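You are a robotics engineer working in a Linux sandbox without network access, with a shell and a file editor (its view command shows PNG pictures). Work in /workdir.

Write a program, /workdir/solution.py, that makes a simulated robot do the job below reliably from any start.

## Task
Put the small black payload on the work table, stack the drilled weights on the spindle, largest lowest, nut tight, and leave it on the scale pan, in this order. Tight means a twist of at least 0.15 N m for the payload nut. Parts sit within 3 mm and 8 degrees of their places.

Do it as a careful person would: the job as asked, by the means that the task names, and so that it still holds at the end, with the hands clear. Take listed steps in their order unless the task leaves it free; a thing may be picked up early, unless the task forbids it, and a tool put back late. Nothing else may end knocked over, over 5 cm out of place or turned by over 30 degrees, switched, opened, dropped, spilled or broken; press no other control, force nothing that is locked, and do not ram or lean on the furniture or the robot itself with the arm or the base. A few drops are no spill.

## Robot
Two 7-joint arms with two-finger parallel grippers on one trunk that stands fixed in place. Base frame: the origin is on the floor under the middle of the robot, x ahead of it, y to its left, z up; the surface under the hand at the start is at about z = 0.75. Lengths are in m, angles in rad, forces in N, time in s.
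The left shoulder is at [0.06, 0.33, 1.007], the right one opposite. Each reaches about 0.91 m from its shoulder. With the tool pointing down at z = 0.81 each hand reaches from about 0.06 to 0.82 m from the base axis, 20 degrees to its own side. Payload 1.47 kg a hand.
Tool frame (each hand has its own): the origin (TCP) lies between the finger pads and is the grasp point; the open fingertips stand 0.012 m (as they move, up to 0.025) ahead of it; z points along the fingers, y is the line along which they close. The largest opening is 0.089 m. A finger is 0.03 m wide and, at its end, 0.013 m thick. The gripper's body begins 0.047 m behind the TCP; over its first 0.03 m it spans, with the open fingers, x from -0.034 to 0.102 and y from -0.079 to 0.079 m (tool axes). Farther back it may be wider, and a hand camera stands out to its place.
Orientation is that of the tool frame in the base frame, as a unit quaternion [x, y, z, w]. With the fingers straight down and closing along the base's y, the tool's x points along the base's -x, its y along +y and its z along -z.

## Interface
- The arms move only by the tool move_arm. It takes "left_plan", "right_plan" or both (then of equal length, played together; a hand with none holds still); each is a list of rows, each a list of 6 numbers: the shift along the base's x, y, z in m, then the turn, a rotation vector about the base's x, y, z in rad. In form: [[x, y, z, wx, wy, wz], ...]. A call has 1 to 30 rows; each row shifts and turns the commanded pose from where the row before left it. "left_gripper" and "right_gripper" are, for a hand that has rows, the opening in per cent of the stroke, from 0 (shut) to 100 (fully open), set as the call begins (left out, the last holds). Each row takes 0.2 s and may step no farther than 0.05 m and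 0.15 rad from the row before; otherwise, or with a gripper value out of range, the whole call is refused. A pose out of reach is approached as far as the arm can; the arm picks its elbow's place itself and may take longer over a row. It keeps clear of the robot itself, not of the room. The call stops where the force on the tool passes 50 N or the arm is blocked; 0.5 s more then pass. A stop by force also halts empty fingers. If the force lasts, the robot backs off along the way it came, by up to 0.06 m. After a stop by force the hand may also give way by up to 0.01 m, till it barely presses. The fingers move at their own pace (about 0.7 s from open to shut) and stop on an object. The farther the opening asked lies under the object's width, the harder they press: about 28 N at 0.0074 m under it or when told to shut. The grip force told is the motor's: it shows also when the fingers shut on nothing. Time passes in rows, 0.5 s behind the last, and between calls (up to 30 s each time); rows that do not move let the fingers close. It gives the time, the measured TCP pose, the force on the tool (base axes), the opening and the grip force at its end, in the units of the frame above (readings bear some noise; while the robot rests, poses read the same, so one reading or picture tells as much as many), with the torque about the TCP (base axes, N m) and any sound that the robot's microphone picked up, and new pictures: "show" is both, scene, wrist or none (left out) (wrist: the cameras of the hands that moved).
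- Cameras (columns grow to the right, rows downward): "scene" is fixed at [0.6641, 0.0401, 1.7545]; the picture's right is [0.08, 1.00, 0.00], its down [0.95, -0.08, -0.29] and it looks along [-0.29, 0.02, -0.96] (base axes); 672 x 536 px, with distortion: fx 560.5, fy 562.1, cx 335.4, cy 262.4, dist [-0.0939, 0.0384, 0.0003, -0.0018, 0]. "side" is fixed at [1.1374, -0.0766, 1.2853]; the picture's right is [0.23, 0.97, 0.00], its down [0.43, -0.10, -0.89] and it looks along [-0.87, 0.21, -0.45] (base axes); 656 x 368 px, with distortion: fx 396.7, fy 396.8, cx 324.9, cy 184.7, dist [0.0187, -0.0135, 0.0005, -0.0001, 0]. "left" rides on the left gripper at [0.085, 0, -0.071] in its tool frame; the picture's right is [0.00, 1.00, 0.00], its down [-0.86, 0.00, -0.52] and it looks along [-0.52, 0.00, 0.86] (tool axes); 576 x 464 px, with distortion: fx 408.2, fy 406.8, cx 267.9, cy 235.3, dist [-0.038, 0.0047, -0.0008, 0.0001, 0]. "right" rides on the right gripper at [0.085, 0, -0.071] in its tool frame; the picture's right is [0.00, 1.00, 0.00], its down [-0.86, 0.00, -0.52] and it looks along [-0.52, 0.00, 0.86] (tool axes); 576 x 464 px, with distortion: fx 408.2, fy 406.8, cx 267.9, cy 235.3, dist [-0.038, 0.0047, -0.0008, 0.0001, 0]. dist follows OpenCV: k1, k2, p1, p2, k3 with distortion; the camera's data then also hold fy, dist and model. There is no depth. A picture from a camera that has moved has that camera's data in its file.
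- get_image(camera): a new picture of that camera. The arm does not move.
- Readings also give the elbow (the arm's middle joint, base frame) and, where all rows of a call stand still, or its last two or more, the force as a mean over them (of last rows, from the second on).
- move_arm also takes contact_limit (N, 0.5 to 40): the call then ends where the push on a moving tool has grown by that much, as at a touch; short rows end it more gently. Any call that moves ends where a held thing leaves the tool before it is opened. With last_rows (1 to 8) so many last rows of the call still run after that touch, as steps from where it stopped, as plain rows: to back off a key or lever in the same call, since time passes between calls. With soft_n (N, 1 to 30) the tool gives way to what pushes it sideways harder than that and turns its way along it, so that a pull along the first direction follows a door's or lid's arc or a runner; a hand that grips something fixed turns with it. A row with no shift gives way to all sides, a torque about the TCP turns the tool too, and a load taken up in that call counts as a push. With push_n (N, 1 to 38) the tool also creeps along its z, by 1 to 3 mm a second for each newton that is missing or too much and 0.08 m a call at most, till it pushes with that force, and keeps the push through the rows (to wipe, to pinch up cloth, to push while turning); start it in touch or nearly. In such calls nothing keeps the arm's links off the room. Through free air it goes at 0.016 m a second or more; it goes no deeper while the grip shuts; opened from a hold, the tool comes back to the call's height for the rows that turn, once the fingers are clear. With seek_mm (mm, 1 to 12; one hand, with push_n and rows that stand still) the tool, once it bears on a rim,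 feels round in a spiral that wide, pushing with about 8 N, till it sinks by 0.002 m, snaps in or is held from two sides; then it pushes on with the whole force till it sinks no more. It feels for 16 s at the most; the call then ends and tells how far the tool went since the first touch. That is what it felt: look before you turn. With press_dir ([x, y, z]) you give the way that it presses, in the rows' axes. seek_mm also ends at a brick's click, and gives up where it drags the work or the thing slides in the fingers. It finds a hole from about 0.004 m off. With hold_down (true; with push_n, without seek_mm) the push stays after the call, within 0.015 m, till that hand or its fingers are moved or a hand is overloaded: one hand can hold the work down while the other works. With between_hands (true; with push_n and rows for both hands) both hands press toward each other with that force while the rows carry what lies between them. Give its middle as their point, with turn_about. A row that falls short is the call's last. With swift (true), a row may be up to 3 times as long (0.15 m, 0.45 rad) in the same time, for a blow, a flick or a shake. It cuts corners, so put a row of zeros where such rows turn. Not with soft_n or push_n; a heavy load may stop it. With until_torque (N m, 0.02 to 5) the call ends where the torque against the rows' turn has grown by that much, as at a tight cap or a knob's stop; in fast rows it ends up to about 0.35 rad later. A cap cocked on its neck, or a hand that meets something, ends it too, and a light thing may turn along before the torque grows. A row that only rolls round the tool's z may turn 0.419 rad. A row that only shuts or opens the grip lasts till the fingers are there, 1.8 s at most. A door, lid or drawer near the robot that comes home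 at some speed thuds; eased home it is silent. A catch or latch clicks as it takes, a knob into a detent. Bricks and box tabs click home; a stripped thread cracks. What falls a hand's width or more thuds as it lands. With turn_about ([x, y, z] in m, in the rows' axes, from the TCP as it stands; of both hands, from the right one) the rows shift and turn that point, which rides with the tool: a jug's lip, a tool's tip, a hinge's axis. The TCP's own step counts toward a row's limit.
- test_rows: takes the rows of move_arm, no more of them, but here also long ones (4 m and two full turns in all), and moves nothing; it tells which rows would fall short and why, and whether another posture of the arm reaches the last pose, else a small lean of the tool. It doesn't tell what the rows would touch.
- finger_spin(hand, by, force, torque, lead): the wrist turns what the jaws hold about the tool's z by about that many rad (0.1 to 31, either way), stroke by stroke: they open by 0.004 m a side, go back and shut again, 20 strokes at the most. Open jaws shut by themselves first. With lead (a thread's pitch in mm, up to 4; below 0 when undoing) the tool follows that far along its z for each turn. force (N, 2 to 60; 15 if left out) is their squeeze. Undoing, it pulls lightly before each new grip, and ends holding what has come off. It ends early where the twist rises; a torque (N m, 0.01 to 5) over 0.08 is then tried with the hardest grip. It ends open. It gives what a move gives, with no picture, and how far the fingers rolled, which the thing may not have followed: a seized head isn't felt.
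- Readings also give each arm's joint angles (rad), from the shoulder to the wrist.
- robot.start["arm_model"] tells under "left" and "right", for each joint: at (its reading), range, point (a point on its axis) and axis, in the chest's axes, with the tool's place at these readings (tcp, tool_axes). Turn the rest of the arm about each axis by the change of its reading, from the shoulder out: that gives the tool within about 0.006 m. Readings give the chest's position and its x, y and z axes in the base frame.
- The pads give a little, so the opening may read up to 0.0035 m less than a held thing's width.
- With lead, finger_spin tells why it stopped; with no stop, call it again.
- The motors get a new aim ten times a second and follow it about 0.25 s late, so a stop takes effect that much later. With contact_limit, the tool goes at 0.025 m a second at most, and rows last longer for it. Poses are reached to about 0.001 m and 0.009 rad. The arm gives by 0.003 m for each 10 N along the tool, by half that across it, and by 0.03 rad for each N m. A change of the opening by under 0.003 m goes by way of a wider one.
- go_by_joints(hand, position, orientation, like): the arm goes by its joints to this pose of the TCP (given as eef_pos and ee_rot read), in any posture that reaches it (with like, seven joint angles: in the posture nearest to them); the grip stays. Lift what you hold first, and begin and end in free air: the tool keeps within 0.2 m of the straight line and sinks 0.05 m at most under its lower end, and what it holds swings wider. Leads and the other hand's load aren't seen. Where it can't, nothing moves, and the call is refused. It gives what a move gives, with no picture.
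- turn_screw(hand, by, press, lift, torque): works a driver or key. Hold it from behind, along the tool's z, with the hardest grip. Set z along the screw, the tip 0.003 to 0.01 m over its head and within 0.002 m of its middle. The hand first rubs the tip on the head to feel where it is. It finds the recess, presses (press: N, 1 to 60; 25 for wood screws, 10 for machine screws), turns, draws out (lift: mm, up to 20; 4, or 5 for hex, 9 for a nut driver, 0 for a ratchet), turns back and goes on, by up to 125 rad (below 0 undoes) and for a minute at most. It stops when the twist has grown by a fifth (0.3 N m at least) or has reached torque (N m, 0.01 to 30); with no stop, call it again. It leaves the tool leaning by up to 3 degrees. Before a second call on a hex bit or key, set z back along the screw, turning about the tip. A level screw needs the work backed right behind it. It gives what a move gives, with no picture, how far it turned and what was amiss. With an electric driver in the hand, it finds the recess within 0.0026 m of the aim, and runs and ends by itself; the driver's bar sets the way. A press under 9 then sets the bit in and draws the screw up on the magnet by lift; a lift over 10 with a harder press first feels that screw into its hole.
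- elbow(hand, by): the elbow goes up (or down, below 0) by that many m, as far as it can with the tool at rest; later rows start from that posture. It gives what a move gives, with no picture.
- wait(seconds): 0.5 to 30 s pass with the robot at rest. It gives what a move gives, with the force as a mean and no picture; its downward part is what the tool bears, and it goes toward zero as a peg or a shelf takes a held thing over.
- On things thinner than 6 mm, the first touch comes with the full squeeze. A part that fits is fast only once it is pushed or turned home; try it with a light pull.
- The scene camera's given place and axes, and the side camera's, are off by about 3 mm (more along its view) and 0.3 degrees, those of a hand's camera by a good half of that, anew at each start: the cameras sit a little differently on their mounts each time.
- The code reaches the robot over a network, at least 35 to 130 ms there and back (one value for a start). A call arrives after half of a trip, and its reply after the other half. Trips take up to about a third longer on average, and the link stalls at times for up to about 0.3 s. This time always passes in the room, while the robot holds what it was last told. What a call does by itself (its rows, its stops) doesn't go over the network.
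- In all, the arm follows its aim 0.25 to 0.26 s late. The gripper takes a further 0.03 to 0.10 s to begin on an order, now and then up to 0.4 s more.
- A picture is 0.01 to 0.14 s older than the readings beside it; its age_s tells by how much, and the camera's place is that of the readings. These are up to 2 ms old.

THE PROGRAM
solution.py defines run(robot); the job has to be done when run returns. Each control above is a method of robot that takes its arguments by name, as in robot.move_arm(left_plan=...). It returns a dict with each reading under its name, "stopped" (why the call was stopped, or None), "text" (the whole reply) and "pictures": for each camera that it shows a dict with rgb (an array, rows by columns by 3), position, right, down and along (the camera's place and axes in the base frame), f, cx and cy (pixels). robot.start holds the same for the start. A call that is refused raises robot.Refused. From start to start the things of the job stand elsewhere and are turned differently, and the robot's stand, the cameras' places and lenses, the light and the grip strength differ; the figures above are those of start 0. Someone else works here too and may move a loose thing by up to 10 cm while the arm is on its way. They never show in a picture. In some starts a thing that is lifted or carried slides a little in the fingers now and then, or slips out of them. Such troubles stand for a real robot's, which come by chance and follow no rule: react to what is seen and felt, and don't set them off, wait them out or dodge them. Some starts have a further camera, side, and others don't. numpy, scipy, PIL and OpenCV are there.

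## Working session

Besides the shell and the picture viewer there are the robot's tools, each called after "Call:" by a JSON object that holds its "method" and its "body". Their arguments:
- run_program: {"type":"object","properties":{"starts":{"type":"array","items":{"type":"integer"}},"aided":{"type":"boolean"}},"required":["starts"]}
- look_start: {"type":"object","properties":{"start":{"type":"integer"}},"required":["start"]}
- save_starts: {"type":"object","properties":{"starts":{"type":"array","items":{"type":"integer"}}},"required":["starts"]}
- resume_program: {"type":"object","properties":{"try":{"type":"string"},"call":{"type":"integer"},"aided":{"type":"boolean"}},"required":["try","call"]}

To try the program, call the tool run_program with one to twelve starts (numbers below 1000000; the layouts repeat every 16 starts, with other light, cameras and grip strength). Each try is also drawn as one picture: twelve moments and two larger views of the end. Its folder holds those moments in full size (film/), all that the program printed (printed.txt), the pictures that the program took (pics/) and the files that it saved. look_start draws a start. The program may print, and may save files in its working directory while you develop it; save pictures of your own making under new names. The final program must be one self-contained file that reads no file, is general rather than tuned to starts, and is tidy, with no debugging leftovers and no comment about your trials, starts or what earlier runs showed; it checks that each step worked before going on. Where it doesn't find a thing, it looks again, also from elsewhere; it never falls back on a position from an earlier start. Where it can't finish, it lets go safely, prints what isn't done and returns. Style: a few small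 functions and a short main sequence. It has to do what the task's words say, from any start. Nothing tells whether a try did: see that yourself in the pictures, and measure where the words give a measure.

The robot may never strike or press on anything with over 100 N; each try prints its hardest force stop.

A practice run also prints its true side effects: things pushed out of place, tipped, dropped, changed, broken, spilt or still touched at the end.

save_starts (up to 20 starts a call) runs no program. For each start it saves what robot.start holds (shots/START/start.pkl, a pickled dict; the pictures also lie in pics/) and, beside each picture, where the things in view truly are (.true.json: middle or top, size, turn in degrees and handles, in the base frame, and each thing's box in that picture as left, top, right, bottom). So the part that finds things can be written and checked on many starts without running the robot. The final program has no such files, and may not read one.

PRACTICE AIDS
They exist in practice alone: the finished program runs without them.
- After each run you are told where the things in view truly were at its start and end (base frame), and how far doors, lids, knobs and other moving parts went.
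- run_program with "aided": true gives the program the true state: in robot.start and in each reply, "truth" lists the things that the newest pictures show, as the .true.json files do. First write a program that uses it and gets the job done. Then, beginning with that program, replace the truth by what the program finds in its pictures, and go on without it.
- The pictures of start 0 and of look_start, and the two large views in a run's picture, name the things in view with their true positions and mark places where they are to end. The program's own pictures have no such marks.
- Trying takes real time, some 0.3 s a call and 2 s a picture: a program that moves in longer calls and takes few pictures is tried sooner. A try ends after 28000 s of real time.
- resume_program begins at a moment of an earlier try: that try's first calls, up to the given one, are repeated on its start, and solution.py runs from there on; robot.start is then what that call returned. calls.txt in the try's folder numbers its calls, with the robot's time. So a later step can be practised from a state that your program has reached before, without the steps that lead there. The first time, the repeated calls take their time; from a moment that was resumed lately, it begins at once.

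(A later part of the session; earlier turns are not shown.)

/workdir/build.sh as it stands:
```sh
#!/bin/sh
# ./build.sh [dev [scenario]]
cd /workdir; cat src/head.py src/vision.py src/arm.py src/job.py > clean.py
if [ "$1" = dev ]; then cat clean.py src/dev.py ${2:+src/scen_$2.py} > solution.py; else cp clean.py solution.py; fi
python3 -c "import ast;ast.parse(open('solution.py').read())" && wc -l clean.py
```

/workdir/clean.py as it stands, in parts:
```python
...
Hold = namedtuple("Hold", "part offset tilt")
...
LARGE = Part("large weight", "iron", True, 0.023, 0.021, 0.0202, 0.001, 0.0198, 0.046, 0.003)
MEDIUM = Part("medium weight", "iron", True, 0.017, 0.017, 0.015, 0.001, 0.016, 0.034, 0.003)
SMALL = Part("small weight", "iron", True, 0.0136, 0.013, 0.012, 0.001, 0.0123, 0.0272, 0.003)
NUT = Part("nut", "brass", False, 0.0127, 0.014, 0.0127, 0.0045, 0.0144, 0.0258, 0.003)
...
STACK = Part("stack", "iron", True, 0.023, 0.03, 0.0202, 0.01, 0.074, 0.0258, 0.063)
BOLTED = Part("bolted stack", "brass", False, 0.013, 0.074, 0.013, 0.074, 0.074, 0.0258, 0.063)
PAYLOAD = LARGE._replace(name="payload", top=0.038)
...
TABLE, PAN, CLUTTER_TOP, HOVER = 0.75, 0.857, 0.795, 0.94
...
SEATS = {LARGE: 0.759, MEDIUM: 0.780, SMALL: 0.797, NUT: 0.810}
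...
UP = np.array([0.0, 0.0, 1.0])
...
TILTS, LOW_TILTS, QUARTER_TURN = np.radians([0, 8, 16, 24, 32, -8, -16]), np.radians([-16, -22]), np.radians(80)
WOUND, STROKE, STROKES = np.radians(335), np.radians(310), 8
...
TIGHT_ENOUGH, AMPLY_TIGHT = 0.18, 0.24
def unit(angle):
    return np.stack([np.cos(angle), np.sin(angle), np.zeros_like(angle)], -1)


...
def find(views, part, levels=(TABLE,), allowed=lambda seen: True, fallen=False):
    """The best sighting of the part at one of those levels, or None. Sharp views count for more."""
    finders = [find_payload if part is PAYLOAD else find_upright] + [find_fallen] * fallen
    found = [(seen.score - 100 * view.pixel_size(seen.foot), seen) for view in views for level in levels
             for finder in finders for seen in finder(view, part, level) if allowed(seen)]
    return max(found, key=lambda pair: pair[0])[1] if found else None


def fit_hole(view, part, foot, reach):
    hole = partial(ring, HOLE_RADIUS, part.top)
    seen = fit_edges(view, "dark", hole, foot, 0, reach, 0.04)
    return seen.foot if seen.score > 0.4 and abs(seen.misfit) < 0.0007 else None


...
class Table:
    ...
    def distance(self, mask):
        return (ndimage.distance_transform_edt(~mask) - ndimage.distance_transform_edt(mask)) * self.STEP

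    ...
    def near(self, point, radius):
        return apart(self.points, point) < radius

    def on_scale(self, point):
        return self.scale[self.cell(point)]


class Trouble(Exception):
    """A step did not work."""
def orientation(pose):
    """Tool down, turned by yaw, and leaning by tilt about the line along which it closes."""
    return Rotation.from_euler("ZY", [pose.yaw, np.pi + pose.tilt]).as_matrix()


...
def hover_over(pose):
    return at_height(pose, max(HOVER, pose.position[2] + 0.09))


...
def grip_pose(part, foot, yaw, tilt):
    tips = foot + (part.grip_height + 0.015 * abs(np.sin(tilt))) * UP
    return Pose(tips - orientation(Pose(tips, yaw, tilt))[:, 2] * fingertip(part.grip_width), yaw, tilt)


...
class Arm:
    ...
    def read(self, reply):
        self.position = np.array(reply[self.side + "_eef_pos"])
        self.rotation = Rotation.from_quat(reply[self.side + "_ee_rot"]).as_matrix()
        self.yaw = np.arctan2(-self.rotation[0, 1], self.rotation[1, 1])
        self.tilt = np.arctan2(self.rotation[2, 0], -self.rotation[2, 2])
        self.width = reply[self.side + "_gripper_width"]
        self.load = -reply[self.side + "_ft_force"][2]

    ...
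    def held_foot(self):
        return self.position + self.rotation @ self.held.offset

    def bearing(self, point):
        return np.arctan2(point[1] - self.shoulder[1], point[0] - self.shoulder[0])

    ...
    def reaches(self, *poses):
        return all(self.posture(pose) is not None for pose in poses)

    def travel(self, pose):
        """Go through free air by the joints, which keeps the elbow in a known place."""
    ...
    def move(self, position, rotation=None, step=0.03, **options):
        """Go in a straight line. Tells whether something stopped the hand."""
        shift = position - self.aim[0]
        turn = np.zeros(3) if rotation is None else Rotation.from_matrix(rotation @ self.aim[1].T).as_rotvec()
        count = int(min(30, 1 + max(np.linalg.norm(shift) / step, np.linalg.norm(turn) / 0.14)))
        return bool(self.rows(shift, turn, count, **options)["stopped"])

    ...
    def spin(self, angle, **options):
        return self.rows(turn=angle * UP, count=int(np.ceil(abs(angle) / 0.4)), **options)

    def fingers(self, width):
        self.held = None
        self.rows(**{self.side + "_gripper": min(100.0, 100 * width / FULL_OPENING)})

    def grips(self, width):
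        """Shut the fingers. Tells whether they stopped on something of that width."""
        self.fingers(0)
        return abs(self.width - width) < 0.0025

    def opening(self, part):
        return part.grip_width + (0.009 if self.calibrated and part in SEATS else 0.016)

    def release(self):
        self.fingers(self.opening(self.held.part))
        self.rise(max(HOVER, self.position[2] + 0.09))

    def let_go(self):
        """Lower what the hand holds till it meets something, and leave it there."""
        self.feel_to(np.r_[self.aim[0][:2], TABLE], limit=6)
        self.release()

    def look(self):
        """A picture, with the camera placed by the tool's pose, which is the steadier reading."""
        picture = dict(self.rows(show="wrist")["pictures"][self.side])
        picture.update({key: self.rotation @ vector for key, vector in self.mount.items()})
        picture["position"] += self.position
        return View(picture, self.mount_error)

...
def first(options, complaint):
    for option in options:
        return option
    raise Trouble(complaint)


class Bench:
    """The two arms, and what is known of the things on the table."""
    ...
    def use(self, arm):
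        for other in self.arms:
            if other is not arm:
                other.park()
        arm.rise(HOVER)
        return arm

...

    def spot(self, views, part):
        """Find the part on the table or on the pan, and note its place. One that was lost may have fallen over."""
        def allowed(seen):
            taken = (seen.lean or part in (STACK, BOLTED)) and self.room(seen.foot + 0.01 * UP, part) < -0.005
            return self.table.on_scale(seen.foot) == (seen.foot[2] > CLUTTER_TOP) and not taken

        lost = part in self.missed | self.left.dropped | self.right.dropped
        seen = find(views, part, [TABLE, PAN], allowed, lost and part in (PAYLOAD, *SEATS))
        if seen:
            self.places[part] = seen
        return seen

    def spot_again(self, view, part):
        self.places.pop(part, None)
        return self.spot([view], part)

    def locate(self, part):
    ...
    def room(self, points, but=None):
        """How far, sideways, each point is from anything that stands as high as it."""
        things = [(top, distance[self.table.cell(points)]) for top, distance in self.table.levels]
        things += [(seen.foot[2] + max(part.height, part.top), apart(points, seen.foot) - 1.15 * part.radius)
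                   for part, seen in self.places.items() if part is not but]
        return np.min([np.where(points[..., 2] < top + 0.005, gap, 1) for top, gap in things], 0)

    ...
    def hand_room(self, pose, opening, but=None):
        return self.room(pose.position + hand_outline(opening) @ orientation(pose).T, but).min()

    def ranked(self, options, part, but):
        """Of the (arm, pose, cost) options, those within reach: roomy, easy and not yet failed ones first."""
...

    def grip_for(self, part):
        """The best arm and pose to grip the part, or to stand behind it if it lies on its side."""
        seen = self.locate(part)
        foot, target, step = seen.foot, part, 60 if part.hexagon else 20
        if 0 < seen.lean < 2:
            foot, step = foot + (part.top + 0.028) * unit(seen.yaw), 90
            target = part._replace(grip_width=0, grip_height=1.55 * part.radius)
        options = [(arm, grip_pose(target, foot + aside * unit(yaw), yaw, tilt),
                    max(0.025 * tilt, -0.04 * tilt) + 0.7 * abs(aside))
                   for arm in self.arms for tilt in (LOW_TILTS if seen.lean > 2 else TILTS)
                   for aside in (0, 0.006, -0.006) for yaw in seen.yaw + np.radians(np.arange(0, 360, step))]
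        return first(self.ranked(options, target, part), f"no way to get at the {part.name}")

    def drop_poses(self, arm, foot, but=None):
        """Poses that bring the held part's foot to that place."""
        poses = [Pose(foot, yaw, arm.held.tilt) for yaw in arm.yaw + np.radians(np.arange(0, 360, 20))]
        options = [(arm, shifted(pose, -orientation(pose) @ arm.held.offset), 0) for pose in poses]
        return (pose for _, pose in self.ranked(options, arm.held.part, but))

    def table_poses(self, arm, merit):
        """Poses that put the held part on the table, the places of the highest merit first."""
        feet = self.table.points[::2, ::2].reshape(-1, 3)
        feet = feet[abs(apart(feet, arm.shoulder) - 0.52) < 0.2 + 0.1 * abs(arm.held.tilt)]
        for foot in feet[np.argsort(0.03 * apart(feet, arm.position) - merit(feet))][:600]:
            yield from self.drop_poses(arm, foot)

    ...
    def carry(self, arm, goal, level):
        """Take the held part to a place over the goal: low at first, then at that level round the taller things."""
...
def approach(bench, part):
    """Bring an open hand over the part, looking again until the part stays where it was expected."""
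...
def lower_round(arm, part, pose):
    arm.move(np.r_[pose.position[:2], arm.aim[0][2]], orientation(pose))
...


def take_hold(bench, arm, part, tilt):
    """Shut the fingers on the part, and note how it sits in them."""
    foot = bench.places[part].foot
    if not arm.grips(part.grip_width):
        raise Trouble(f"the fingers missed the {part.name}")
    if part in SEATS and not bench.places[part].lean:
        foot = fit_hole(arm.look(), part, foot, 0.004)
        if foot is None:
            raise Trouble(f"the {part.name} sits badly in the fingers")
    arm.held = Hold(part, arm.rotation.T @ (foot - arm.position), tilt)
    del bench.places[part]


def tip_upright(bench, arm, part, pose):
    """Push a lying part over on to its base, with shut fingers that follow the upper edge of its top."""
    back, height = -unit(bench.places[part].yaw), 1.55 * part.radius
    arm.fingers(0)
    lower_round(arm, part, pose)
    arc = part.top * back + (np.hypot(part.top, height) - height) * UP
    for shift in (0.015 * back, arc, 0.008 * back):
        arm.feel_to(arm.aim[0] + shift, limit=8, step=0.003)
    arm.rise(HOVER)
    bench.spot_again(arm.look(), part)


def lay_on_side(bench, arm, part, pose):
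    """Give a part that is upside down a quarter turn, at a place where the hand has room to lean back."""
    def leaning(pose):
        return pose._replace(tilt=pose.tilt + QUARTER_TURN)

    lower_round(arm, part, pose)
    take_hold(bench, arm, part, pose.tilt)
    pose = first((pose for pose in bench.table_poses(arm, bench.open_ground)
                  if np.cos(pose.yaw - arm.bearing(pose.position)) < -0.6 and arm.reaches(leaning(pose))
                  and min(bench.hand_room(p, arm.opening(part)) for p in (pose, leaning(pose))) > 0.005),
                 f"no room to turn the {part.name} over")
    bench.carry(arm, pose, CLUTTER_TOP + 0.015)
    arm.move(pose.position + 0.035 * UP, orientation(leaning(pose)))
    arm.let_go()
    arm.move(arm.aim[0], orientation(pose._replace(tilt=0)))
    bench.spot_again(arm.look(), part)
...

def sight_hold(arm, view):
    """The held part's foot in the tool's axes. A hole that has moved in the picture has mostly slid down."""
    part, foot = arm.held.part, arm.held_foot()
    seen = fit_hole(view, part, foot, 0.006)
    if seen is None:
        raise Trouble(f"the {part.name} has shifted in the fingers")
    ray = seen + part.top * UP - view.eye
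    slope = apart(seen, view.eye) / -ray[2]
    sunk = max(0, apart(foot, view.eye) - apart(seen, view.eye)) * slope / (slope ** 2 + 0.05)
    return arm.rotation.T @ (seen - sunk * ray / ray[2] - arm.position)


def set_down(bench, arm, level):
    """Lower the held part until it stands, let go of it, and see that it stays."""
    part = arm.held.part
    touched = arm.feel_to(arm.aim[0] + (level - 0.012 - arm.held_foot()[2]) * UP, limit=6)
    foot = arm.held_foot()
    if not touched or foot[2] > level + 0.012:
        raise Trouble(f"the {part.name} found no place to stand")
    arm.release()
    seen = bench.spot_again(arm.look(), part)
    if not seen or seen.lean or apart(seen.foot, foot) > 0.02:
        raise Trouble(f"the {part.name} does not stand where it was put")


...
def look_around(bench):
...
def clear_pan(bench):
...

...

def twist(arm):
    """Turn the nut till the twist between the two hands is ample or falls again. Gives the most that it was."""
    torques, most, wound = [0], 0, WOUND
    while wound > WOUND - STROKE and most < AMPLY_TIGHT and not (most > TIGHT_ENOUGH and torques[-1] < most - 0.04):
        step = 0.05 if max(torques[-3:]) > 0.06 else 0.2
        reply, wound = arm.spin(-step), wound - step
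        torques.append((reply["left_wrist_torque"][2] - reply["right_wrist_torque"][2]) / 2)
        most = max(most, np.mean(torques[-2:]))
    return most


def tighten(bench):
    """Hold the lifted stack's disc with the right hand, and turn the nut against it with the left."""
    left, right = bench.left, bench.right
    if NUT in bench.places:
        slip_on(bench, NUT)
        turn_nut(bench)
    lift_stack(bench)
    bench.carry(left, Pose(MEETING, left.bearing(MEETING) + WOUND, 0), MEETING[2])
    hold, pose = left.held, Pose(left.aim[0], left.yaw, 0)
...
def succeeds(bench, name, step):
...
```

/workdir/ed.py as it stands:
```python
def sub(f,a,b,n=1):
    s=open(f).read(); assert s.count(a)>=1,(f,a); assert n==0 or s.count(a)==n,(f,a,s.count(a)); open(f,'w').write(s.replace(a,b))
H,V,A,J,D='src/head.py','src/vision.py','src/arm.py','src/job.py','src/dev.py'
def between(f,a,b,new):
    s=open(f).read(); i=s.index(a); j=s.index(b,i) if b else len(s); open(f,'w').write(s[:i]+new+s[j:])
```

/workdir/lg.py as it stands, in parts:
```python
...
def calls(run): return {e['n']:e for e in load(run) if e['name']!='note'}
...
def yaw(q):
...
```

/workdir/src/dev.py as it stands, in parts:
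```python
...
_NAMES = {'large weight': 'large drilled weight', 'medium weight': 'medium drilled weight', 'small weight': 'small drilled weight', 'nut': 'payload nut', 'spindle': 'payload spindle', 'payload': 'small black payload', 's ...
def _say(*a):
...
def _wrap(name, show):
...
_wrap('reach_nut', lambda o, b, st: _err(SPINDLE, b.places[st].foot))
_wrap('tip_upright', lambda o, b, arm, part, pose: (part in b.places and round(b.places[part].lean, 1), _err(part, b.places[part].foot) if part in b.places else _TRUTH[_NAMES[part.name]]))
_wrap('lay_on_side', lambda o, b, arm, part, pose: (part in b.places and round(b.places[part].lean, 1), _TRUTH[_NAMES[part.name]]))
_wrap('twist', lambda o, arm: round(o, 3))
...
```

```bash
cd /workdir && for s in 2 3 10 9 12 14 15; do echo "== $s"; grep -E "TROUBLE|False|  !|twist|REFUSED|cpu" runs/022_start$s/trace.txt | grep -v "put_on_table\|free_hands" | cut -c1-140; grep -E "sight_rod" runs/022_start$s/trace.txt | sed 's/.*sight_rod //' | cut -c1-100; grep skim runs/022_start$s/trace.txt | tr -d '\n' | sed 's/   skim/;/g'; echo; done
```

```text
== 2
22 t55 clear_pan TROUBLE the payload found no place to stand
98 t185 take_hold TROUBLE the fingers missed the medium weight
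98 t185 slip_on TROUBLE the fingers missed the medium weight
269 t506 twist 0.188
cpu 33
(([-0.7,0.2],),hex,[0.0,0.0],slid,[-0.0,-0.0,0.1],([-0.2,0.3],-0.4,0))
(([-0.6,0.6],),hex,[-0.8,0.4],slid,[-0.1,-0.1,-0.0],([-0.6,-0.3],-0.2,0))
(([-0.5,0.5],),hex,[-0.9,0.3],slid,[-2.3,-0.0,0.3],([1.5,2.8],-1.1,3))
(([-0.1,-0.4],),hex,[-1.0,-0.0],slid,[-0.1,0.2,0.0],([-0.0,0.3],-0.1,1))
; 145 lift 15 left 1; 0 lift 0 left 1; 0 lift 0 left 1; 0 lift 0 left 0; 0 lift 0 left 108; 46 lift 16 left 91; 114 lift 30 left 68; 93 lift 14 left 80; 120 lift 15 left 0; 260 lift 16 left 3
== 3
216 t415 twist 0.25
cpu 26
(([0.4,0.5],),hex,[0.0,0.0],slid,[0.0,0.0,0.1],([0.4,-0.3],0.1,0))
(([-0.6,-0.0],),hex,[0.1,-0.8],slid,[0.0,0.1,0.6],([0.6,-0.5],1.8,4))
(([-0.2,-0.1],),hex,[0.6,-0.7],slid,[0.0,-0.4,0.5],([-0.0,-0.0],-0.2,0))
(([-0.6,-0.1],),hex,[0.2,-1.1],slid,[0.0,0.0,0.0],([-0.3,-0.4],0.5,0))
; 144 lift 14 left 1; 0 lift 0 left 213; 85 lift 13 left 83; 249 lift 44 left 64; 51 lift 15 left 256; 72 lift 17 left 1; 273 lift 16 left 2
== 10
134 t269 enters (False,[0.5,0.6,-2.1],23.0)
148 t298 take_hold TROUBLE the fingers missed the nut
148 t298 slip_on TROUBLE the fingers missed the nut
268 t506 twist 0.23
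cpu 35
(([-0.8,-0.3],),hex,[0.0,0.0],slid,[-0.1,-0.1,0.0],([0.4,0.2],-0.2,0))
(([-0.5,0.5],),hex,[-0.5,-1.0],slid,[0.0,0.1,0.6],([-0.3,-0.2],2.4,6))
(([-0.6,-0.3],),hex,[-0.1,-0.1],slid,[0.0,-0.0,0.1],([0.2,-0.6],-0.2,0))
(([-0.6,-0.0],),hex,[-0.1,0.0],slid,[0.0,-0.1,0.1],([0.2,-0.8],-0.0,0))
(([-0.2,0.3],),hex,[-0.2,-0.9],slid,[-0.7,0.1,0.0],([-0.2,1.3],0.1,1))
; 145 lift 16 left 2; 44 lift 17 left 2; 0 lift 0 left 130; 76 lift 45 left 180; 0 lift 0 left 347; 30 lift 14 left 113; 127 lift 45 left 1; 264 lift 16 left 1
== 9
201 t389 twist 0.25
cpu 30
(([0.5,-0.1],),hex,[0.0,0.0],slid,[-0.1,0.0,-0.0],([0.3,0.4],0.6,0))
(([0.5,-0.1],),hex,[-0.6,0.2],slid,[0.0,0.1,0.0],([0.6,-0.3],-0.0,0))
(([0.8,0.1],),hex,[-0.6,0.2],slid,[-0.0,0.1,-0.0],([0.3,-0.4],-0.2,0))
(([0.4,-0.6],),hex,[-0.5,-0.1],slid,[0.0,0.2,0.5],([-0.3,-0.1],-0.4,1))
; 0 lift 0 left 250; 22 lift 15 left 87; 95 lift 16 left 80; 163 lift 15 left 82; 266 lift 16 left 85; 116 lift 16 left 2; 262 lift 15 left 2
== 12
98 t207 enters (False,[-0.1,0.3,-1.2],40.0)
226 t446 twist 0.218
cpu 25
(([-0.0,-0.8],),hex,[0.0,0.0],slid,[0.0,0.2,0.1],([0.1,-0.3],-0.1,0))
(([0.7,-0.1],),hex,[-0.1,0.7],slid,[-0.0,-0.0,-0.0],([-0.3,0.4],0.4,0))
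(([0.6,0.1],),hex,[-0.1,0.7],slid,[-0.0,0.0,-0.0],([-0.8,0.5],0.1,0))
(([0.2,-0.3],),hex,[-0.5,0.4],slid,[0.0,-0.3,0.6],([0.7,0.0],-0.3,0))
(([0.3,-0.3],),hex,[-0.5,0.3],slid,[-0.0,-0.0,0.0],([-0.1,-0.2],0.1,1))
; 146 lift 14 left 1; 129 lift 15 left 1; 38 lift 15 left 90; 288 lift 45 left 58; 28 lift 16 left 52; 171 lift 15 left 85; 114 lift 15 left 2; 268 lift 15 left 2
== 14
213 t404 twist 0.195
cpu 30
(([0.4,-0.2],),hex,[0.0,0.0],slid,[-0.0,-0.1,-0.0],([0.2,0.1],0.4,0))
(([-0.2,-0.5],),hex,[-0.3,-1.1],slid,[-0.0,0.0,0.0],([0.2,-0.5],0.4,0))
(([0.1,-0.0],),hex,[-0.2,-0.8],slid,[0.0,-0.1,0.1],([0.5,-0.6],0.3,0))
(([0.2,-0.2],),hex,[-0.1,-1.0],slid,[-0.2,0.1,-0.0],([0.8,-0.5],0.3,1))
; 144 lift 15 left 1; 0 lift 0 left 74; 149 lift 31 left 75; 75 lift 43 left 225; 96 lift 45 left 70; 126 lift 45 left 1; 338 lift 14 left 1
== 15
106 t213 enters (False,[0.3,0.3,-2.4],23.0)
223 t431 twist 0.202
cpu 26
(([-0.1,0.5],),hex,[0.0,0.0],slid,[0.0,-0.0,0.0],([-0.9,1.9],0.1,0))
(([-0.2,0.6],),hex,[0.8,-0.1],slid,[-0.0,-0.0,0.0],([-0.5,0.7],0.1,0))
(([0.3,0.6],),hex,[1.1,-0.2],slid,[0.0,0.1,0.2],([0.1,0.3],-0.3,0))
(([0.0,0.6],),hex,[1.0,-0.3],slid,[0.0,0.1,0.2],([-0.4,0.8],-0.1,0))
(([0.2,0.1],),hex,[1.2,-0.3],slid,[0.0,0.1,0.6],([-0.5,0.7],-1.0,1))
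; 139 lift 14 left 1; 29 lift 15 left 72; 200 lift 30 left 81; 50 lift 45 left 347; 125 lift 45 left 62; 190 lift 44 left 1; 287 lift 15 left 1
```

```bash
cd /workdir && python3 - <<'E'
from lg import *
import re
for s in (2,14,15,12,10,3,9):
    C=calls(f'022_start{s}')
    n=int([l for l in open(f'runs/022_start{s}/trace.txt') if ' twist ' in l][0].split()[0])
    k=n
    while 'left_plan' in C[k]['kw'] and abs(np.sum(C[k]['kw']['left_plan'],0)[5])>0: k-=1
    print(s,'grip',C[n]['r']['left_grip_force'],C[n]['r']['right_grip_force'],'w',C[n]['r']['left_gripper_width'],C[n]['r']['right_gripper_width'])
    print('  L',[int(100*C[j]['r']['left_wrist_torque'][2]) for j in range(k,n+4)])
    print('  R',[int(-100*C[j]['r']['right_wrist_torque'][2]) for j in range(k,n+4)])
E
```

```text
2 grip 28.0 27.8 w 0.0259 0.0436
  L [-1, 14, 20, 18, 13, 2, 3, 2]
  R [0, 20, 21, 16, 11, 0, 1, 1]
14 grip 27.6 28.1 w 0.026 0.0434
  L [-4, 22, 17, 19, 16, 16, 13, 0, 3, 0]
  R [-5, 19, 20, 18, 17, 19, 13, -3, 3, -1]
15 grip 28.2 27.7 w 0.0254 0.043
  L [-8, 19, 21, 17, 21, 18, 10, 1, -1, 0]
  R [-6, 21, 20, 20, 18, 15, 14, -2, 0, -2]
12 grip 23.9 24.0 w 0.0258 0.0438
  L [5, 10, 15, 21, 18, 20, 21, 23, 19, 24, 18, 16, 0, -7, 0]
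  R [3, 10, 13, 14, 19, 18, 24, 19, 20, 23, 18, 17, -1, 0, -1]
10 grip 27.6 28.3 w 0.0259 0.0435
  L [-3, 5, 12, 15, 18, 21, 22, 24, 22, 22, 20, 20, -2, 0, -1]
  R [2, 12, 11, 17, 16, 16, 17, 23, 23, 25, 22, 17, 3, -3, 2]
3 grip 27.8 27.7 w 0.0257 0.0435
  L [-8, 13, 20, 26, 23, -4, 4, -1]
  R [-12, 13, 21, 25, 26, 2, 2, 3]
9 grip 27.6 27.7 w 0.0256 0.0436
  L [-3, 22, 28, 1, 2, 0]
  R [-3, 24, 25, 0, 2, 0]
```

```bash
cd /workdir && python3 - <<'E'
from lg import *
import re
for s in (2,14,15,3,9):
    C=calls(f'022_start{s}')
    n=int([l for l in open(f'runs/022_start{s}/trace.txt') if ' twist ' in l][0].split()[0])
    k=n
    while 'left_plan' in C[k]['kw'] and abs(np.sum(C[k]['kw']['left_plan'],0)[5])>0: k-=1
    print(s)
    for j in list(range(k-1,min(n+1,k+4))):
        r=C[j]['r']; print('  ',j,'L',r['left_eef_pos'],round(yaw(r['left_ee_rot']),1),r['left_ft_force'],r['left_wrist_torque'],'R',r['right_eef_pos'],r['right_ft_force'],r['right_wrist_torque'])
E
```

```text
2
   264 L [0.4498, 0.0, 1.0375] 294.9 [0.1, 0.4, -5.4] [0.01, -0.01, -0.01] R [0.4497, -0.0077, 0.9412] [0.4, -0.2, 0.1] [-0.01, 0.02, 0.04]
   265 L [0.4499, 0.0, 1.0375] 294.9 [0.4, 1.0, -4.9] [-0.04, 0.01, -0.01] R [0.4496, -0.0078, 0.941] [0.2, -0.5, 0.4] [0.07, -0.09, 0.0]
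   266 L [0.4503, 0.0001, 1.0375] 283.5 [0.4, -1.0, -4.9] [-0.02, 0.01, 0.14] R [0.4498, -0.0078, 0.9411] [-0.7, -0.4, 1.0] [0.01, 0.0, -0.2]
   267 L [0.4498, 0.0002, 1.0369] 280.7 [0.2, -0.6, -5.1] [-0.01, -0.08, 0.2] R [0.4493, -0.0078, 0.9407] [-0.6, 0.2, -0.8] [-0.05, -0.01, -0.21]
   268 L [0.4503, -0.0001, 1.037] 277.5 [1.5, -0.4, -3.8] [-0.02, -0.03, 0.18] R [0.4497, -0.0077, 0.9408] [0.0, 0.5, 0.4] [-0.06, 0.07, -0.16]
14
   206 L [0.4499, 0.0, 1.0376] 294.9 [-0.7, -0.6, -5.0] [0.04, 0.0, -0.01] R [0.4491, -0.0084, 0.9406] [0.0, 0.5, 0.4] [-0.03, 0.02, 0.01]
   207 L [0.4499, 0.0001, 1.0376] 294.9 [-0.3, 0.8, -6.4] [0.0, -0.04, -0.04] R [0.4496, -0.0083, 0.9403] [0.6, -0.1, 0.0] [0.02, 0.08, 0.05]
   208 L [0.45, 0.0001, 1.0377] 283.6 [-0.9, -1.1, -5.9] [-0.02, 0.13, 0.22] R [0.4499, -0.0082, 0.9407] [0.7, 0.8, -0.2] [0.03, -0.12, -0.19]
   209 L [0.45, 0.0002, 1.0378] 280.6 [-1.0, 1.0, -6.0] [-0.08, -0.03, 0.17] R [0.4497, -0.0081, 0.9407] [0.6, 1.2, 0.6] [0.04, -0.06, -0.2]
   210 L [0.4502, 0.0002, 1.0374] 277.5 [-0.1, -0.5, -5.4] [-0.01, 0.03, 0.19] R [0.4497, -0.0083, 0.9403] [0.3, 0.0, -1.0] [0.07, -0.05, -0.18]
15
   216 L [0.4501, 0.0001, 1.0368] 294.8 [0.3, -0.2, -4.9] [0.0, 0.0, 0.03] R [0.4487, -0.0072, 0.9409] [-0.7, 0.5, -0.1] [0.01, 0.02, 0.01]
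   217 L [0.4501, 0.0002, 1.0367] 294.8 [-1.4, -0.7, -3.9] [-0.03, -0.03, -0.08] R [0.4491, -0.0073, 0.9419] [0.2, 0.0, 1.0] [0.06, 0.05, 0.06]
   218 L [0.4502, 0.0, 1.037] 283.6 [-0.7, 0.9, -6.8] [0.0, 0.01, 0.19] R [0.4489, -0.0074, 0.9421] [0.5, 0.5, 1.0] [0.03, 0.0, -0.21]
   219 L [0.4503, 0.0, 1.0369] 280.6 [-0.4, 0.6, -5.1] [-0.03, 0.0, 0.21] R [0.4489, -0.0073, 0.9421] [1.1, 0.0, 1.3] [0.07, 0.1, -0.2]
   220 L [0.45, 0.0001, 1.0369] 277.9 [-1.2, -0.7, -4.6] [-0.01, 0.11, 0.17] R [0.4489, -0.0073, 0.9421] [0.1, 0.8, 1.0] [0.07, -0.02, -0.2]
3
   211 L [0.45, -0.0004, 1.037] 294.7 [-0.4, 0.4, -5.2] [0.0, 0.01, -0.03] R [0.4506, -0.0084, 0.9416] [0.4, -0.2, -0.2] [-0.01, 0.0, -0.02]
   212 L [0.45, -0.0004, 1.037] 294.7 [0.7, 0.9, -4.7] [-0.04, 0.15, -0.08] R [0.4501, -0.0089, 0.9415] [-0.1, -0.7, -0.2] [0.09, -0.11, 0.12]
   213 L [0.45, 0.0003, 1.0369] 283.3 [1.1, 0.9, -5.6] [0.03, 0.0, 0.13] R [0.4502, -0.0088, 0.9417] [-0.4, 0.1, 0.5] [0.0, 0.01, -0.13]
   214 L [0.4501, 0.0004, 1.0369] 280.6 [0.3, 0.6, -6.0] [-0.01, -0.01, 0.2] R [0.4502, -0.009, 0.9416] [-0.6, -0.3, 0.4] [0.07, 0.0, -0.21]
   215 L [0.4502, 0.0005, 1.0369] 277.9 [-0.9, -0.8, -6.4] [0.0, 0.02, 0.26] R [0.4502, -0.0089, 0.9416] [0.0, 0.5, 2.2] [0.01, 0.0, -0.25]
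9
   198 L [0.4503, 0.0001, 1.0362] 294.6 [0.2, -0.9, -4.8] [0.01, 0.01, 0.01] R [0.4508, -0.0068, 0.9403] [-0.3, 0.3, 0.2] [-0.03, 0.0, 0.02]
   199 L [0.4504, 0.0001, 1.0363] 294.6 [0.9, -0.7, -4.4] [0.01, -0.11, -0.03] R [0.4506, -0.0069, 0.9402] [-0.3, -0.5, 0.0] [-0.04, 0.09, 0.03]
   200 L [0.4503, 0.0004, 1.0363] 283.5 [-0.4, 0.0, -6.4] [0.04, 0.05, 0.22] R [0.4505, -0.0072, 0.9402] [1.8, -0.7, 0.2] [0.03, 0.08, -0.24]
   201 L [0.4503, 0.0006, 1.0361] 280.6 [-0.9, -0.7, -4.8] [0.03, -0.02, 0.29] R [0.4503, -0.007, 0.94] [0.6, 0.7, -0.4] [-0.06, 0.12, -0.25]
```

```bash
cd /workdir && cat > solution.py <<'E'
import numpy as np
def run(robot):
    def tw(n, step):
        out=[]
        for _ in range(n):
            r=robot.move_arm(left_plan=[[0,0,0,0,0,-step]])
            out.append((round(50*(r['left_wrist_torque'][2]-r['right_wrist_torque'][2])), round(r['left_gripper_width']*1e4)-250))
        print([o[0] for o in out]); print('  w',[o[1] for o in out], r['left_ft_force'])
    tw(40,0.05)
    robot.move_arm(left_plan=[[0]*6], left_gripper=42)
    robot.move_arm(left_plan=[[0,0,0,0,0,0.4]]*4)
    robot.move_arm(left_plan=[[0]*6], left_gripper=0)
    tw(16,0.05)
    tw(6,0.3)
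E
```

```text
(no output)
```

Call:
{"method": "resume_program", "body": {"try": "022_start14", "call": 207, "aided": true}}

```text
start 14: the program ran to its end; ended at 450 s after 65 calls; force stops 0; side effects: load spindle is still touched; load nut is still touched; picture: runs/023_start14/film.png
truly, at the start (base frame, m): small black payload middle [0.502, 0.333, 0.875], turned -4.0 degrees; work table top [0.707, -0.05, 0.75], turned 0.0 degrees; scale pan top [0.506, 0.337, 0.857], turned -12.0 degrees; payload spindle middle [0.37, 0.1, 0.785], turned -170.0 degrees; large drilled weight middle [0.442, 0.083, 0.76], turned 5.0 degrees; medium drilled weight middle [0.595, 0.081, 0.758], turned 167.0 degrees; small drilled weight middle [0.637, 0.238, 0.756], turned 95.0 degrees; payload nut middle [0.536, 0.102, 0.757], turned -136.0 degrees; two kilo iron weight middle [0.392, 0.355, 0.879], turned 24.0 degrees; steel scale pan middle [0.451, 0.348, 0.851], turned -12.0 degrees; zero key middle [0.468, 0.211, 0.821], slid to -0.0 (shut 0.0, open 0.001); one kilo iron weight middle [0.35, -0.036, 0.773], turned 4.0 degrees; tare key middle [0.485, 0.208, 0.821], slid to -0.0 (shut 0.0, open 0.001); five hundred gram iron weight middle [0.446, -0.028, 0.769], turned -6.0 degrees; scale power switch middle [0.329, 0.337, 0.805], turned to 12.0 degrees (shut -12.0, open 12.0); pieces key middle [0.46, 0.198, 0.809], slid to -0.0 (shut 0.0, open 0.001)
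truly, at the end (base frame, m): small black payload middle [0.646, 0.341, 0.768], turned -4.0 degrees; work table top [0.707, -0.05, 0.75], turned 0.0 degrees; scale pan top [0.506, 0.337, 0.857], turned -12.0 degrees; payload spindle middle [0.45, -0.001, 0.985], turned -91.0 degrees; large drilled weight middle [0.449, -0.001, 0.97], turned 104.0 degrees; medium drilled weight middle [0.45, -0.002, 0.989], turned -113.0 degrees; small drilled weight middle [0.45, -0.002, 1.004], turned 150.0 degrees; payload nut middle [0.451, -0.001, 1.018], turned -99.0 degrees; five hundred gram iron weight middle [0.446, -0.028, 0.769], turned -6.0 degrees; wooden weight tray middle [0.44, -0.035, 0.758], turned 0.0 degrees; hundred gram iron weight middle [0.518, -0.006, 0.764], turned -12.0 degrees; two hundred gram iron weight middle [0.518, -0.06, 0.766], turned 10.0 degrees; one kilo iron weight middle [0.35, -0.036, 0.773], turned 4.0 degrees; fifty gram iron weight middle [0.562, -0.028, 0.762], turned 20.0 degrees; cal key middle [0.495, 0.191, 0.809], slid to -0.0 (shut 0.0, open 0.001); memory plus key middle [0.477, 0.194, 0.809], slid to -0.0 (shut 0.0, open 0.001)
truly, parts that move: zero key slides from 0 (shut) to 1 (open) mm: -0 at the start, -0 to -0 on the way, -0 at the end; tare key slides from 0 (shut) to 1 (open) mm: -0 at the start, -0 to -0 on the way, -0 at the end; scale power switch turns from -12 (shut) to 12 (open) degrees: 12 at the start, 12 to 12 on the way, 12 at the end; pieces key slides from 0 (shut) to 1 (open) mm: -0 at the start, -0 to -0 on the way, -0 at the end; unit key slides from 0 (shut) to 1 (open) mm: -0 at the start, -0 to -0 on the way, -0 at the end; memory plus key slides from 0 (shut) to 1 (open) mm: -0 at the start, -0 to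 -0 on the way, -0 at the end; cal key slides from 0 (shut) to 1 (open) mm: -0 at the start, -0 to -0 on the way, -0 at the end; weight case lid turns from 0 (shut) to 105 (open) degrees: -0 at the start, -0 to -0 on the way, -0 at the end
[18, 16, 13, 12, 15, 20, 25, 25, 21, 16, 12, 14, 22, 24, 25, 20, 24, 20, 16, 12, 12, 16, 18, 24, 22, 16, 17, 16, 15, 20, 23, 26, 24, 22, 16, 15, 8, 12, 18, 20]
  w [9, 9, 9, 7, 7, 7, 9, 9, 9, 9, 9, 4, 4, 4, 4, 11, 11, 11, 11, 11, 7, 7, 7, 11, 11, 11, 11, 11, 8, 8, 8, 8, 6, 6, 6, 6, 6, 6, 6, 6] [0.5, -0.5, -1.7]
[28, 20, 24, 20, 14, 16, 20, 26, 30, 25, 22, 17, 13, 11, 11, 12]
  w [5, 9, 9, 9, 9, 4, 4, 4, 4, 11, 11, 11, 11, 5, 5, 5] [-0.1, -0.9, 0.6]
[15, 15, 26, 26, 11, 15]
  w [5, 9, 9, 5, 5, 10] [-0.4, -0.4, -0.2]
```

```bash
cd /workdir && cp -r src src_v3
python3 - <<'E'
from ed import *
between(J,'''    def spot(self, views, part):''','''    def spot_again(''','''    def spot(self, views, part):
        """Find the part and note its place. One that was lost may have fallen over, or on to the pan."""
        def allowed(seen):
            taken = (seen.lean or part in (STACK, BOLTED)) and self.room(seen.foot + 0.01 * UP, part) < -0.005
            return self.table.on_scale(seen.foot) == (seen.foot[2] > CLUTTER_TOP) and not taken

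        lost = part in self.missed | self.left.dropped | self.right.dropped
        levels = [TABLE, PAN] if lost or part in (PAYLOAD, BOLTED) else [TABLE]
        seen = find(views, part, levels, allowed, lost and part in (PAYLOAD, *SEATS))
        if seen:
            self.places[part] = seen
        return seen

''')
between(J,'''    def grip_for(self, part):''','''    def drop_poses(''','''    def grip_for(self, part):
        """The best arm and pose to grip the part. One on its side is best gripped with its top to the camera."""
        seen = self.locate(part)
        foot, step, lying = seen.foot, 60 if part.hexagon else 20, 0 < seen.lean < 2
        if lying:
            foot, step = foot + 0.015 * unit(seen.yaw), 180
        options = [(arm, grip_pose(part, foot + aside * unit(yaw), yaw, tilt),
                    max(0.025 * tilt, -0.04 * tilt) + 0.7 * abs(aside) + 0.005 * lying * np.cos(yaw - seen.yaw))
                   for arm in self.arms for tilt in (LOW_TILTS if seen.lean else TILTS)
                   for aside in (0, 0.006, -0.006) for yaw in seen.yaw + np.radians(np.arange(0, 360, step))]
        return first(self.ranked(options, part, part), f"no way to get at the {part.name}")

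''')
between(J,'''def take_hold(''','''def sight_hold(''','''def take_hold(bench, arm, part, tilt):
    """Shut the fingers on the part, and note how it sits in them."""
    foot, lean = bench.places[part].foot, bench.places[part].lean
    if not arm.grips(part.grip_width, 0.009 if lean else 0.0025):
        raise Trouble(f"the fingers missed the {part.name}")
    if part in SEATS and not lean:
        foot = fit_hole(arm.look(), part, foot, 0.004)
        if foot is None:
            raise Trouble(f"the {part.name} sits badly in the fingers")
    arm.held = Hold(part, arm.rotation.T @ (foot - arm.position), tilt)
    del bench.places[part]


def turn_over(bench, arm, part, pose):
    """Take a fallen part to where the hand has room to lean back, and give it a quarter turn toward upright."""
    def leaning(pose):
        return pose._replace(tilt=pose.tilt + QUARTER_TURN)

    seen = bench.places[part]
    helps = seen.lean > 2 or np.cos(pose.yaw - seen.yaw) < 0
    arm.fingers(part.grip_width + 0.02)
    lower_round(arm, part, pose)
    take_hold(bench, arm, part, pose.tilt)
    pose = first((pose for pose in bench.table_poses(arm, bench.open_ground)
                  if np.cos(pose.yaw - arm.bearing(pose.position)) < -0.6 and arm.reaches(leaning(pose))
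                  and min(bench.hand_room(p, arm.opening(part)) for p in (pose, leaning(pose))) > 0.005),
                 f"no room to turn the {part.name} over")
    bench.carry(arm, pose, CLUTTER_TOP + 0.015)
    if helps:
        arm.move(pose.position + 0.035 * UP, orientation(leaning(pose)))
    arm.let_go()
    arm.move(arm.aim[0], orientation(pose._replace(tilt=0)))
    bench.spot_again(arm.look(), part)


def pick(bench, part):
    """Grip the part, after setting it upright if it has fallen over."""
    for _ in range(6):
        arm, pose = approach(bench, part)
        if not bench.places[part].lean:
            lower_round(arm, part, pose)
            take_hold(bench, arm, part, pose.tilt)
            return arm
        turn_over(bench, arm, part, pose)
    raise Trouble(f"the {part.name} will not stand upright")


''')
sub(A,'''    def grips(self, width):''','''    def grips(self, width, slack=0.0025):''')
sub(A,'''abs(self.width - width) < 0.0025''','''abs(self.width - width) < slack''')
sub(A,'''self.fingers(self.opening(self.held.part))''','''self.fingers(max(self.opening(self.held.part), self.width + 0.008))''')
sub(J,'''    foot = arm.held_foot()
    if not touched or foot[2] > level + 0.012:
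        raise Trouble(f"the {part.name} found no place to stand")
''','''    foot, slid_off_flats = arm.held_foot(), arm.width < part.grip_width - 0.005
    if not touched or foot[2] > level + 0.012 + slid_off_flats * part.height:
        bench.table.block(foot)
        raise Trouble(f"the {part.name} found no place to stand")
''')
sub(V,'''    def on_scale(self, point):''','''    def block(self, point):
        self.levels.append((point[2] + 0.01, self.distance(self.near(point, 0.03))))

    def on_scale(self, point):''')
between(J,'''def twist(arm):''','''def tighten(''','''def twist(arm):
    """Turn the nut till the twist between the hands is ample, or the fingers slide round it. Gives the most it was."""
    torques, most, wound = [0], 0, WOUND
    while wound > WOUND - STROKE and most < AMPLY_TIGHT and sum(torque > 0.1 for torque in torques) < 20:
        step = 0.05 if max(torques[-3:]) > 0.06 else 0.2
        reply, wound = arm.spin(-step), wound - step
        torques.append((reply["left_wrist_torque"][2] - reply["right_wrist_torque"][2]) / 2)
        most = max(most, np.mean(torques[-2:]))
    return most


''')
s=open(D).read()
s='\n'.join(l for l in s.split('\n') if "_wrap('tip_upright'" not in l).replace("_wrap('lay_on_side'","_wrap('turn_over'")
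open(D,'w').write(s)
E
cat > src/scen_lay.py <<'E'


def _lay(bench, part, times):
    bench.missed.add(part)
    for k in range(times):
        approach(bench, part)
        seen = bench.places[part]
        if seen.lean > 2: return
        bench.places[part] = seen._replace(lean=np.pi) if not seen.lean else seen._replace(foot=seen.foot + (part.height) * unit(seen.yaw), yaw=seen.yaw + np.pi)
        arm, pose = bench.grip_for(part)
        bench.use(arm).travel(hover_over(pose))
        turn_over(bench, arm, part, pose)
def _run(robot):
    bench = Bench(robot)
    look_around(bench)
    clear_pan(bench)
    k = int(bench.pan_spot[0] * 1000)
    for j, part in enumerate((PAYLOAD, LARGE, MEDIUM, SMALL, NUT)):
        _say('=====', part.name)
        if not succeeds(bench, 'lay ' + part.name, lambda b: _lay(b, part, 2)): succeeds(bench, 'free', free_hands)
        _say('   --')
        for _ in range(2):
            if succeeds(bench, 'right ' + part.name, lambda b: set_down(b, pick(b, part), TABLE)): break
            succeeds(bench, 'free', free_hands)
        _say('   end', _TRUTH[_NAMES[part.name]])
E
./build.sh dev lay
```

```text
1019 clean.py
```

Call:
{"method": "run_program", "body": {"starts": [3,8], "aided": true}}

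```text
start 3: the program ran to its end; ended at 1105 s after 389 calls; force stops 0; side effects: none; picture: runs/024_start3/film.png
truly, at the start (base frame, m): small black payload middle [0.512, 0.266, 0.875], turned 9.0 degrees; work table top [0.707, -0.15, 0.75], turned 0.0 degrees; scale pan top [0.516, 0.271, 0.857], turned 1.0 degrees; payload spindle middle [0.376, -0.003, 0.785], turned -121.0 degrees; large drilled weight middle [0.289, 0.192, 0.76], turned -21.0 degrees; medium drilled weight middle [0.538, 0.043, 0.758], turned -12.0 degrees; small drilled weight middle [0.684, 0.056, 0.756], turned 106.0 degrees; payload nut middle [0.672, -0.08, 0.757], turned 146.0 degrees; two kilo iron weight middle [0.401, 0.262, 0.879], turned 37.0 degrees; one kilo iron weight middle [0.35, -0.136, 0.773], turned 4.0 degrees; five hundred gram iron weight middle [0.446, -0.128, 0.769], turned -6.0 degrees; wooden weight tray middle [0.44, -0.135, 0.758], turned 0.0 degrees; hundred gram iron weight middle [0.518, -0.106, 0.764], turned -12.0 degrees; two hundred gram iron weight middle [0.518, -0.16, 0.766], turned 10.0 degrees; steel scale pan middle [0.46, 0.27, 0.851], turned 1.0 degrees; lab beaker middle [0.468, -0.312, 0.797], turned 65.0 degrees
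truly, at the end (base frame, m): small black payload middle [0.657, 0.267, 0.768], turned 9.0 degrees; work table top [0.707, -0.15, 0.75], turned 0.0 degrees; scale pan top [0.516, 0.271, 0.857], turned 1.0 degrees; payload spindle middle [0.377, -0.003, 0.785], turned -121.0 degrees; large drilled weight middle [0.314, 0.009, 0.76], turned -24.0 degrees; medium drilled weight middle [0.538, 0.044, 0.758], turned 88.0 degrees; small drilled weight middle [0.648, 0.081, 0.763], turned -168.0 degrees; payload nut middle [0.672, -0.08, 0.757], turned 146.0 degrees; weight case lid middle [0.75, -0.16, 0.8], turned to -0.0 degrees (shut 0.0, open 105.0); wooden weight case middle [0.75, -0.16, 0.765], turned 0.0 degrees; fifty gram iron weight middle [0.562, -0.128, 0.762], turned 20.0 degrees; hundred gram iron weight middle [0.518, -0.106, 0.764], turned -12.0 degrees; two hundred gram iron weight middle [0.518, -0.16, 0.766], turned 10.0 degrees; cal key middle [0.538, 0.126, 0.809], slid to -0.0 (shut 0.0, open 0.001); unit key middle [0.542, 0.14, 0.821], slid to -0.0 (shut 0.0, open 0.001); memory plus key middle [0.52, 0.125, 0.809], slid to -0.0 (shut 0.0, open 0.001)
truly, parts that move: scale power switch turns from -12 (shut) to 12 (open) degrees: 12 at the start, 12 to 12 on the way, 12 at the end; zero key slides from 0 (shut) to 1 (open) mm: -0 at the start, -0 to -0 on the way, -0 at the end; tare key slides from 0 (shut) to 1 (open) mm: -0 at the start, -0 to -0 on the way, -0 at the end; unit key slides from 0 (shut) to 1 (open) mm: -0 at the start, -0 to -0 on the way, -0 at the end; pieces key slides from 0 (shut) to 1 (open) mm: -0 at the start, -0 to -0 on the way, -0 at the end; memory plus key slides from 0 (shut) to 1 (open) mm: -0 at the start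, -0 to -0 on the way, -0 at the end; cal key slides from 0 (shut) to 1 (open) mm: -0 at the start, -0 to -0 on the way, -0 at the end; weight case lid turns from 0 (shut) to 105 (open) degrees: -0 at the start, -0 to -0 on the way, -0 at the end
Could not lay payload: no room to turn the payload over.
Could not lay large weight: the hand touched something on its way to the large weight.
Could not lay medium weight: no room to turn the medium weight over.
Could not lay small weight: the small weight slipped out of the fingers.
Could not right small weight: no room to turn the small weight over.
Could not free: the small weight does not stand where it was put.
Could not right small weight: no room to turn the small weight over.
Could not free: the small weight does not stand where it was put.
Could not lay nut: the nut is not where it was seen.
Could not right nut: the nut is not where it was seen.
Could not right nut: the nut is not where it was seen.

start 8: the program ran to its end; ended at 1129 s after 354 calls; force stops 0; side effects: none; picture: runs/024_start8/film.png
truly, at the start (base frame, m): small black payload middle [0.657, 0.182, 0.875], turned -5.0 degrees; work table top [0.757, -0.2, 0.75], turned 0.0 degrees; scale pan top [0.661, 0.185, 0.857], turned -13.0 degrees; payload spindle middle [0.396, 0.058, 0.785], turned -10.0 degrees; large drilled weight middle [0.425, -0.045, 0.76], turned 19.0 degrees; medium drilled weight middle [0.506, -0.065, 0.758], turned -84.0 degrees; small drilled weight middle [0.61, -0.031, 0.756], turned -19.0 degrees; payload nut middle [0.671, -0.06, 0.757], turned -138.0 degrees; two kilo iron weight middle [0.548, 0.204, 0.879], turned 23.0 degrees; scale power switch middle [0.484, 0.187, 0.805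], turned to 12.0 degrees (shut -12.0, open 12.0); steel scale pan middle [0.607, 0.197, 0.851], turned -12.0 degrees; one kilo iron weight middle [0.4, -0.186, 0.773], turned 4.0 degrees; five hundred gram iron weight middle [0.496, -0.178, 0.769], turned -6.0 degrees; bench scale middle [0.601, 0.171, 0.802], turned -12.0 degrees; zero key middle [0.621, 0.06, 0.821], slid to -0.0 (shut 0.0, open 0.001); wooden weight tray middle [0.49, -0.185, 0.758], turned 0.0 degrees
truly, at the end (base frame, m): 
truly, parts that move: scale power switch turns from -12 (shut) to 12 (open) degrees: 12 at the start, 12 to 12 on the way, 12 at the end; zero key slides from 0 (shut) to 1 (open) mm: -0 at the start, -0 to -0 on the way, -0 at the end; pieces key slides from 0 (shut) to 1 (open) mm: -0 at the start, -0 to -0 on the way, -0 at the end; tare key slides from 0 (shut) to 1 (open) mm: -0 at the start, -0 to -0 on the way, -0 at the end; unit key slides from 0 (shut) to 1 (open) mm: -0 at the start, -0 to -0 on the way, -0 at the end; memory plus key slides from 0 (shut) to 1 (open) mm: -0 at the start, -0 to -0 on the way, -0 at the end; cal key slides from 0 (shut) to 1 (open) mm: -0 at the start, -0 to -0 on the way, -0 at the end
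Could not lay payload: no room to turn the payload over.
Could not free: the payload does not stand where it was put.
Could not right medium weight: no room to turn the medium weight over.
Could not free: the medium weight does not stand where it was put.
Could not right medium weight: no room to turn the medium weight over.
Could not free: the medium weight does not stand where it was put.
Could not lay small weight: the small weight slipped out of the fingers.
Could not lay nut: no room to turn the nut over.
```

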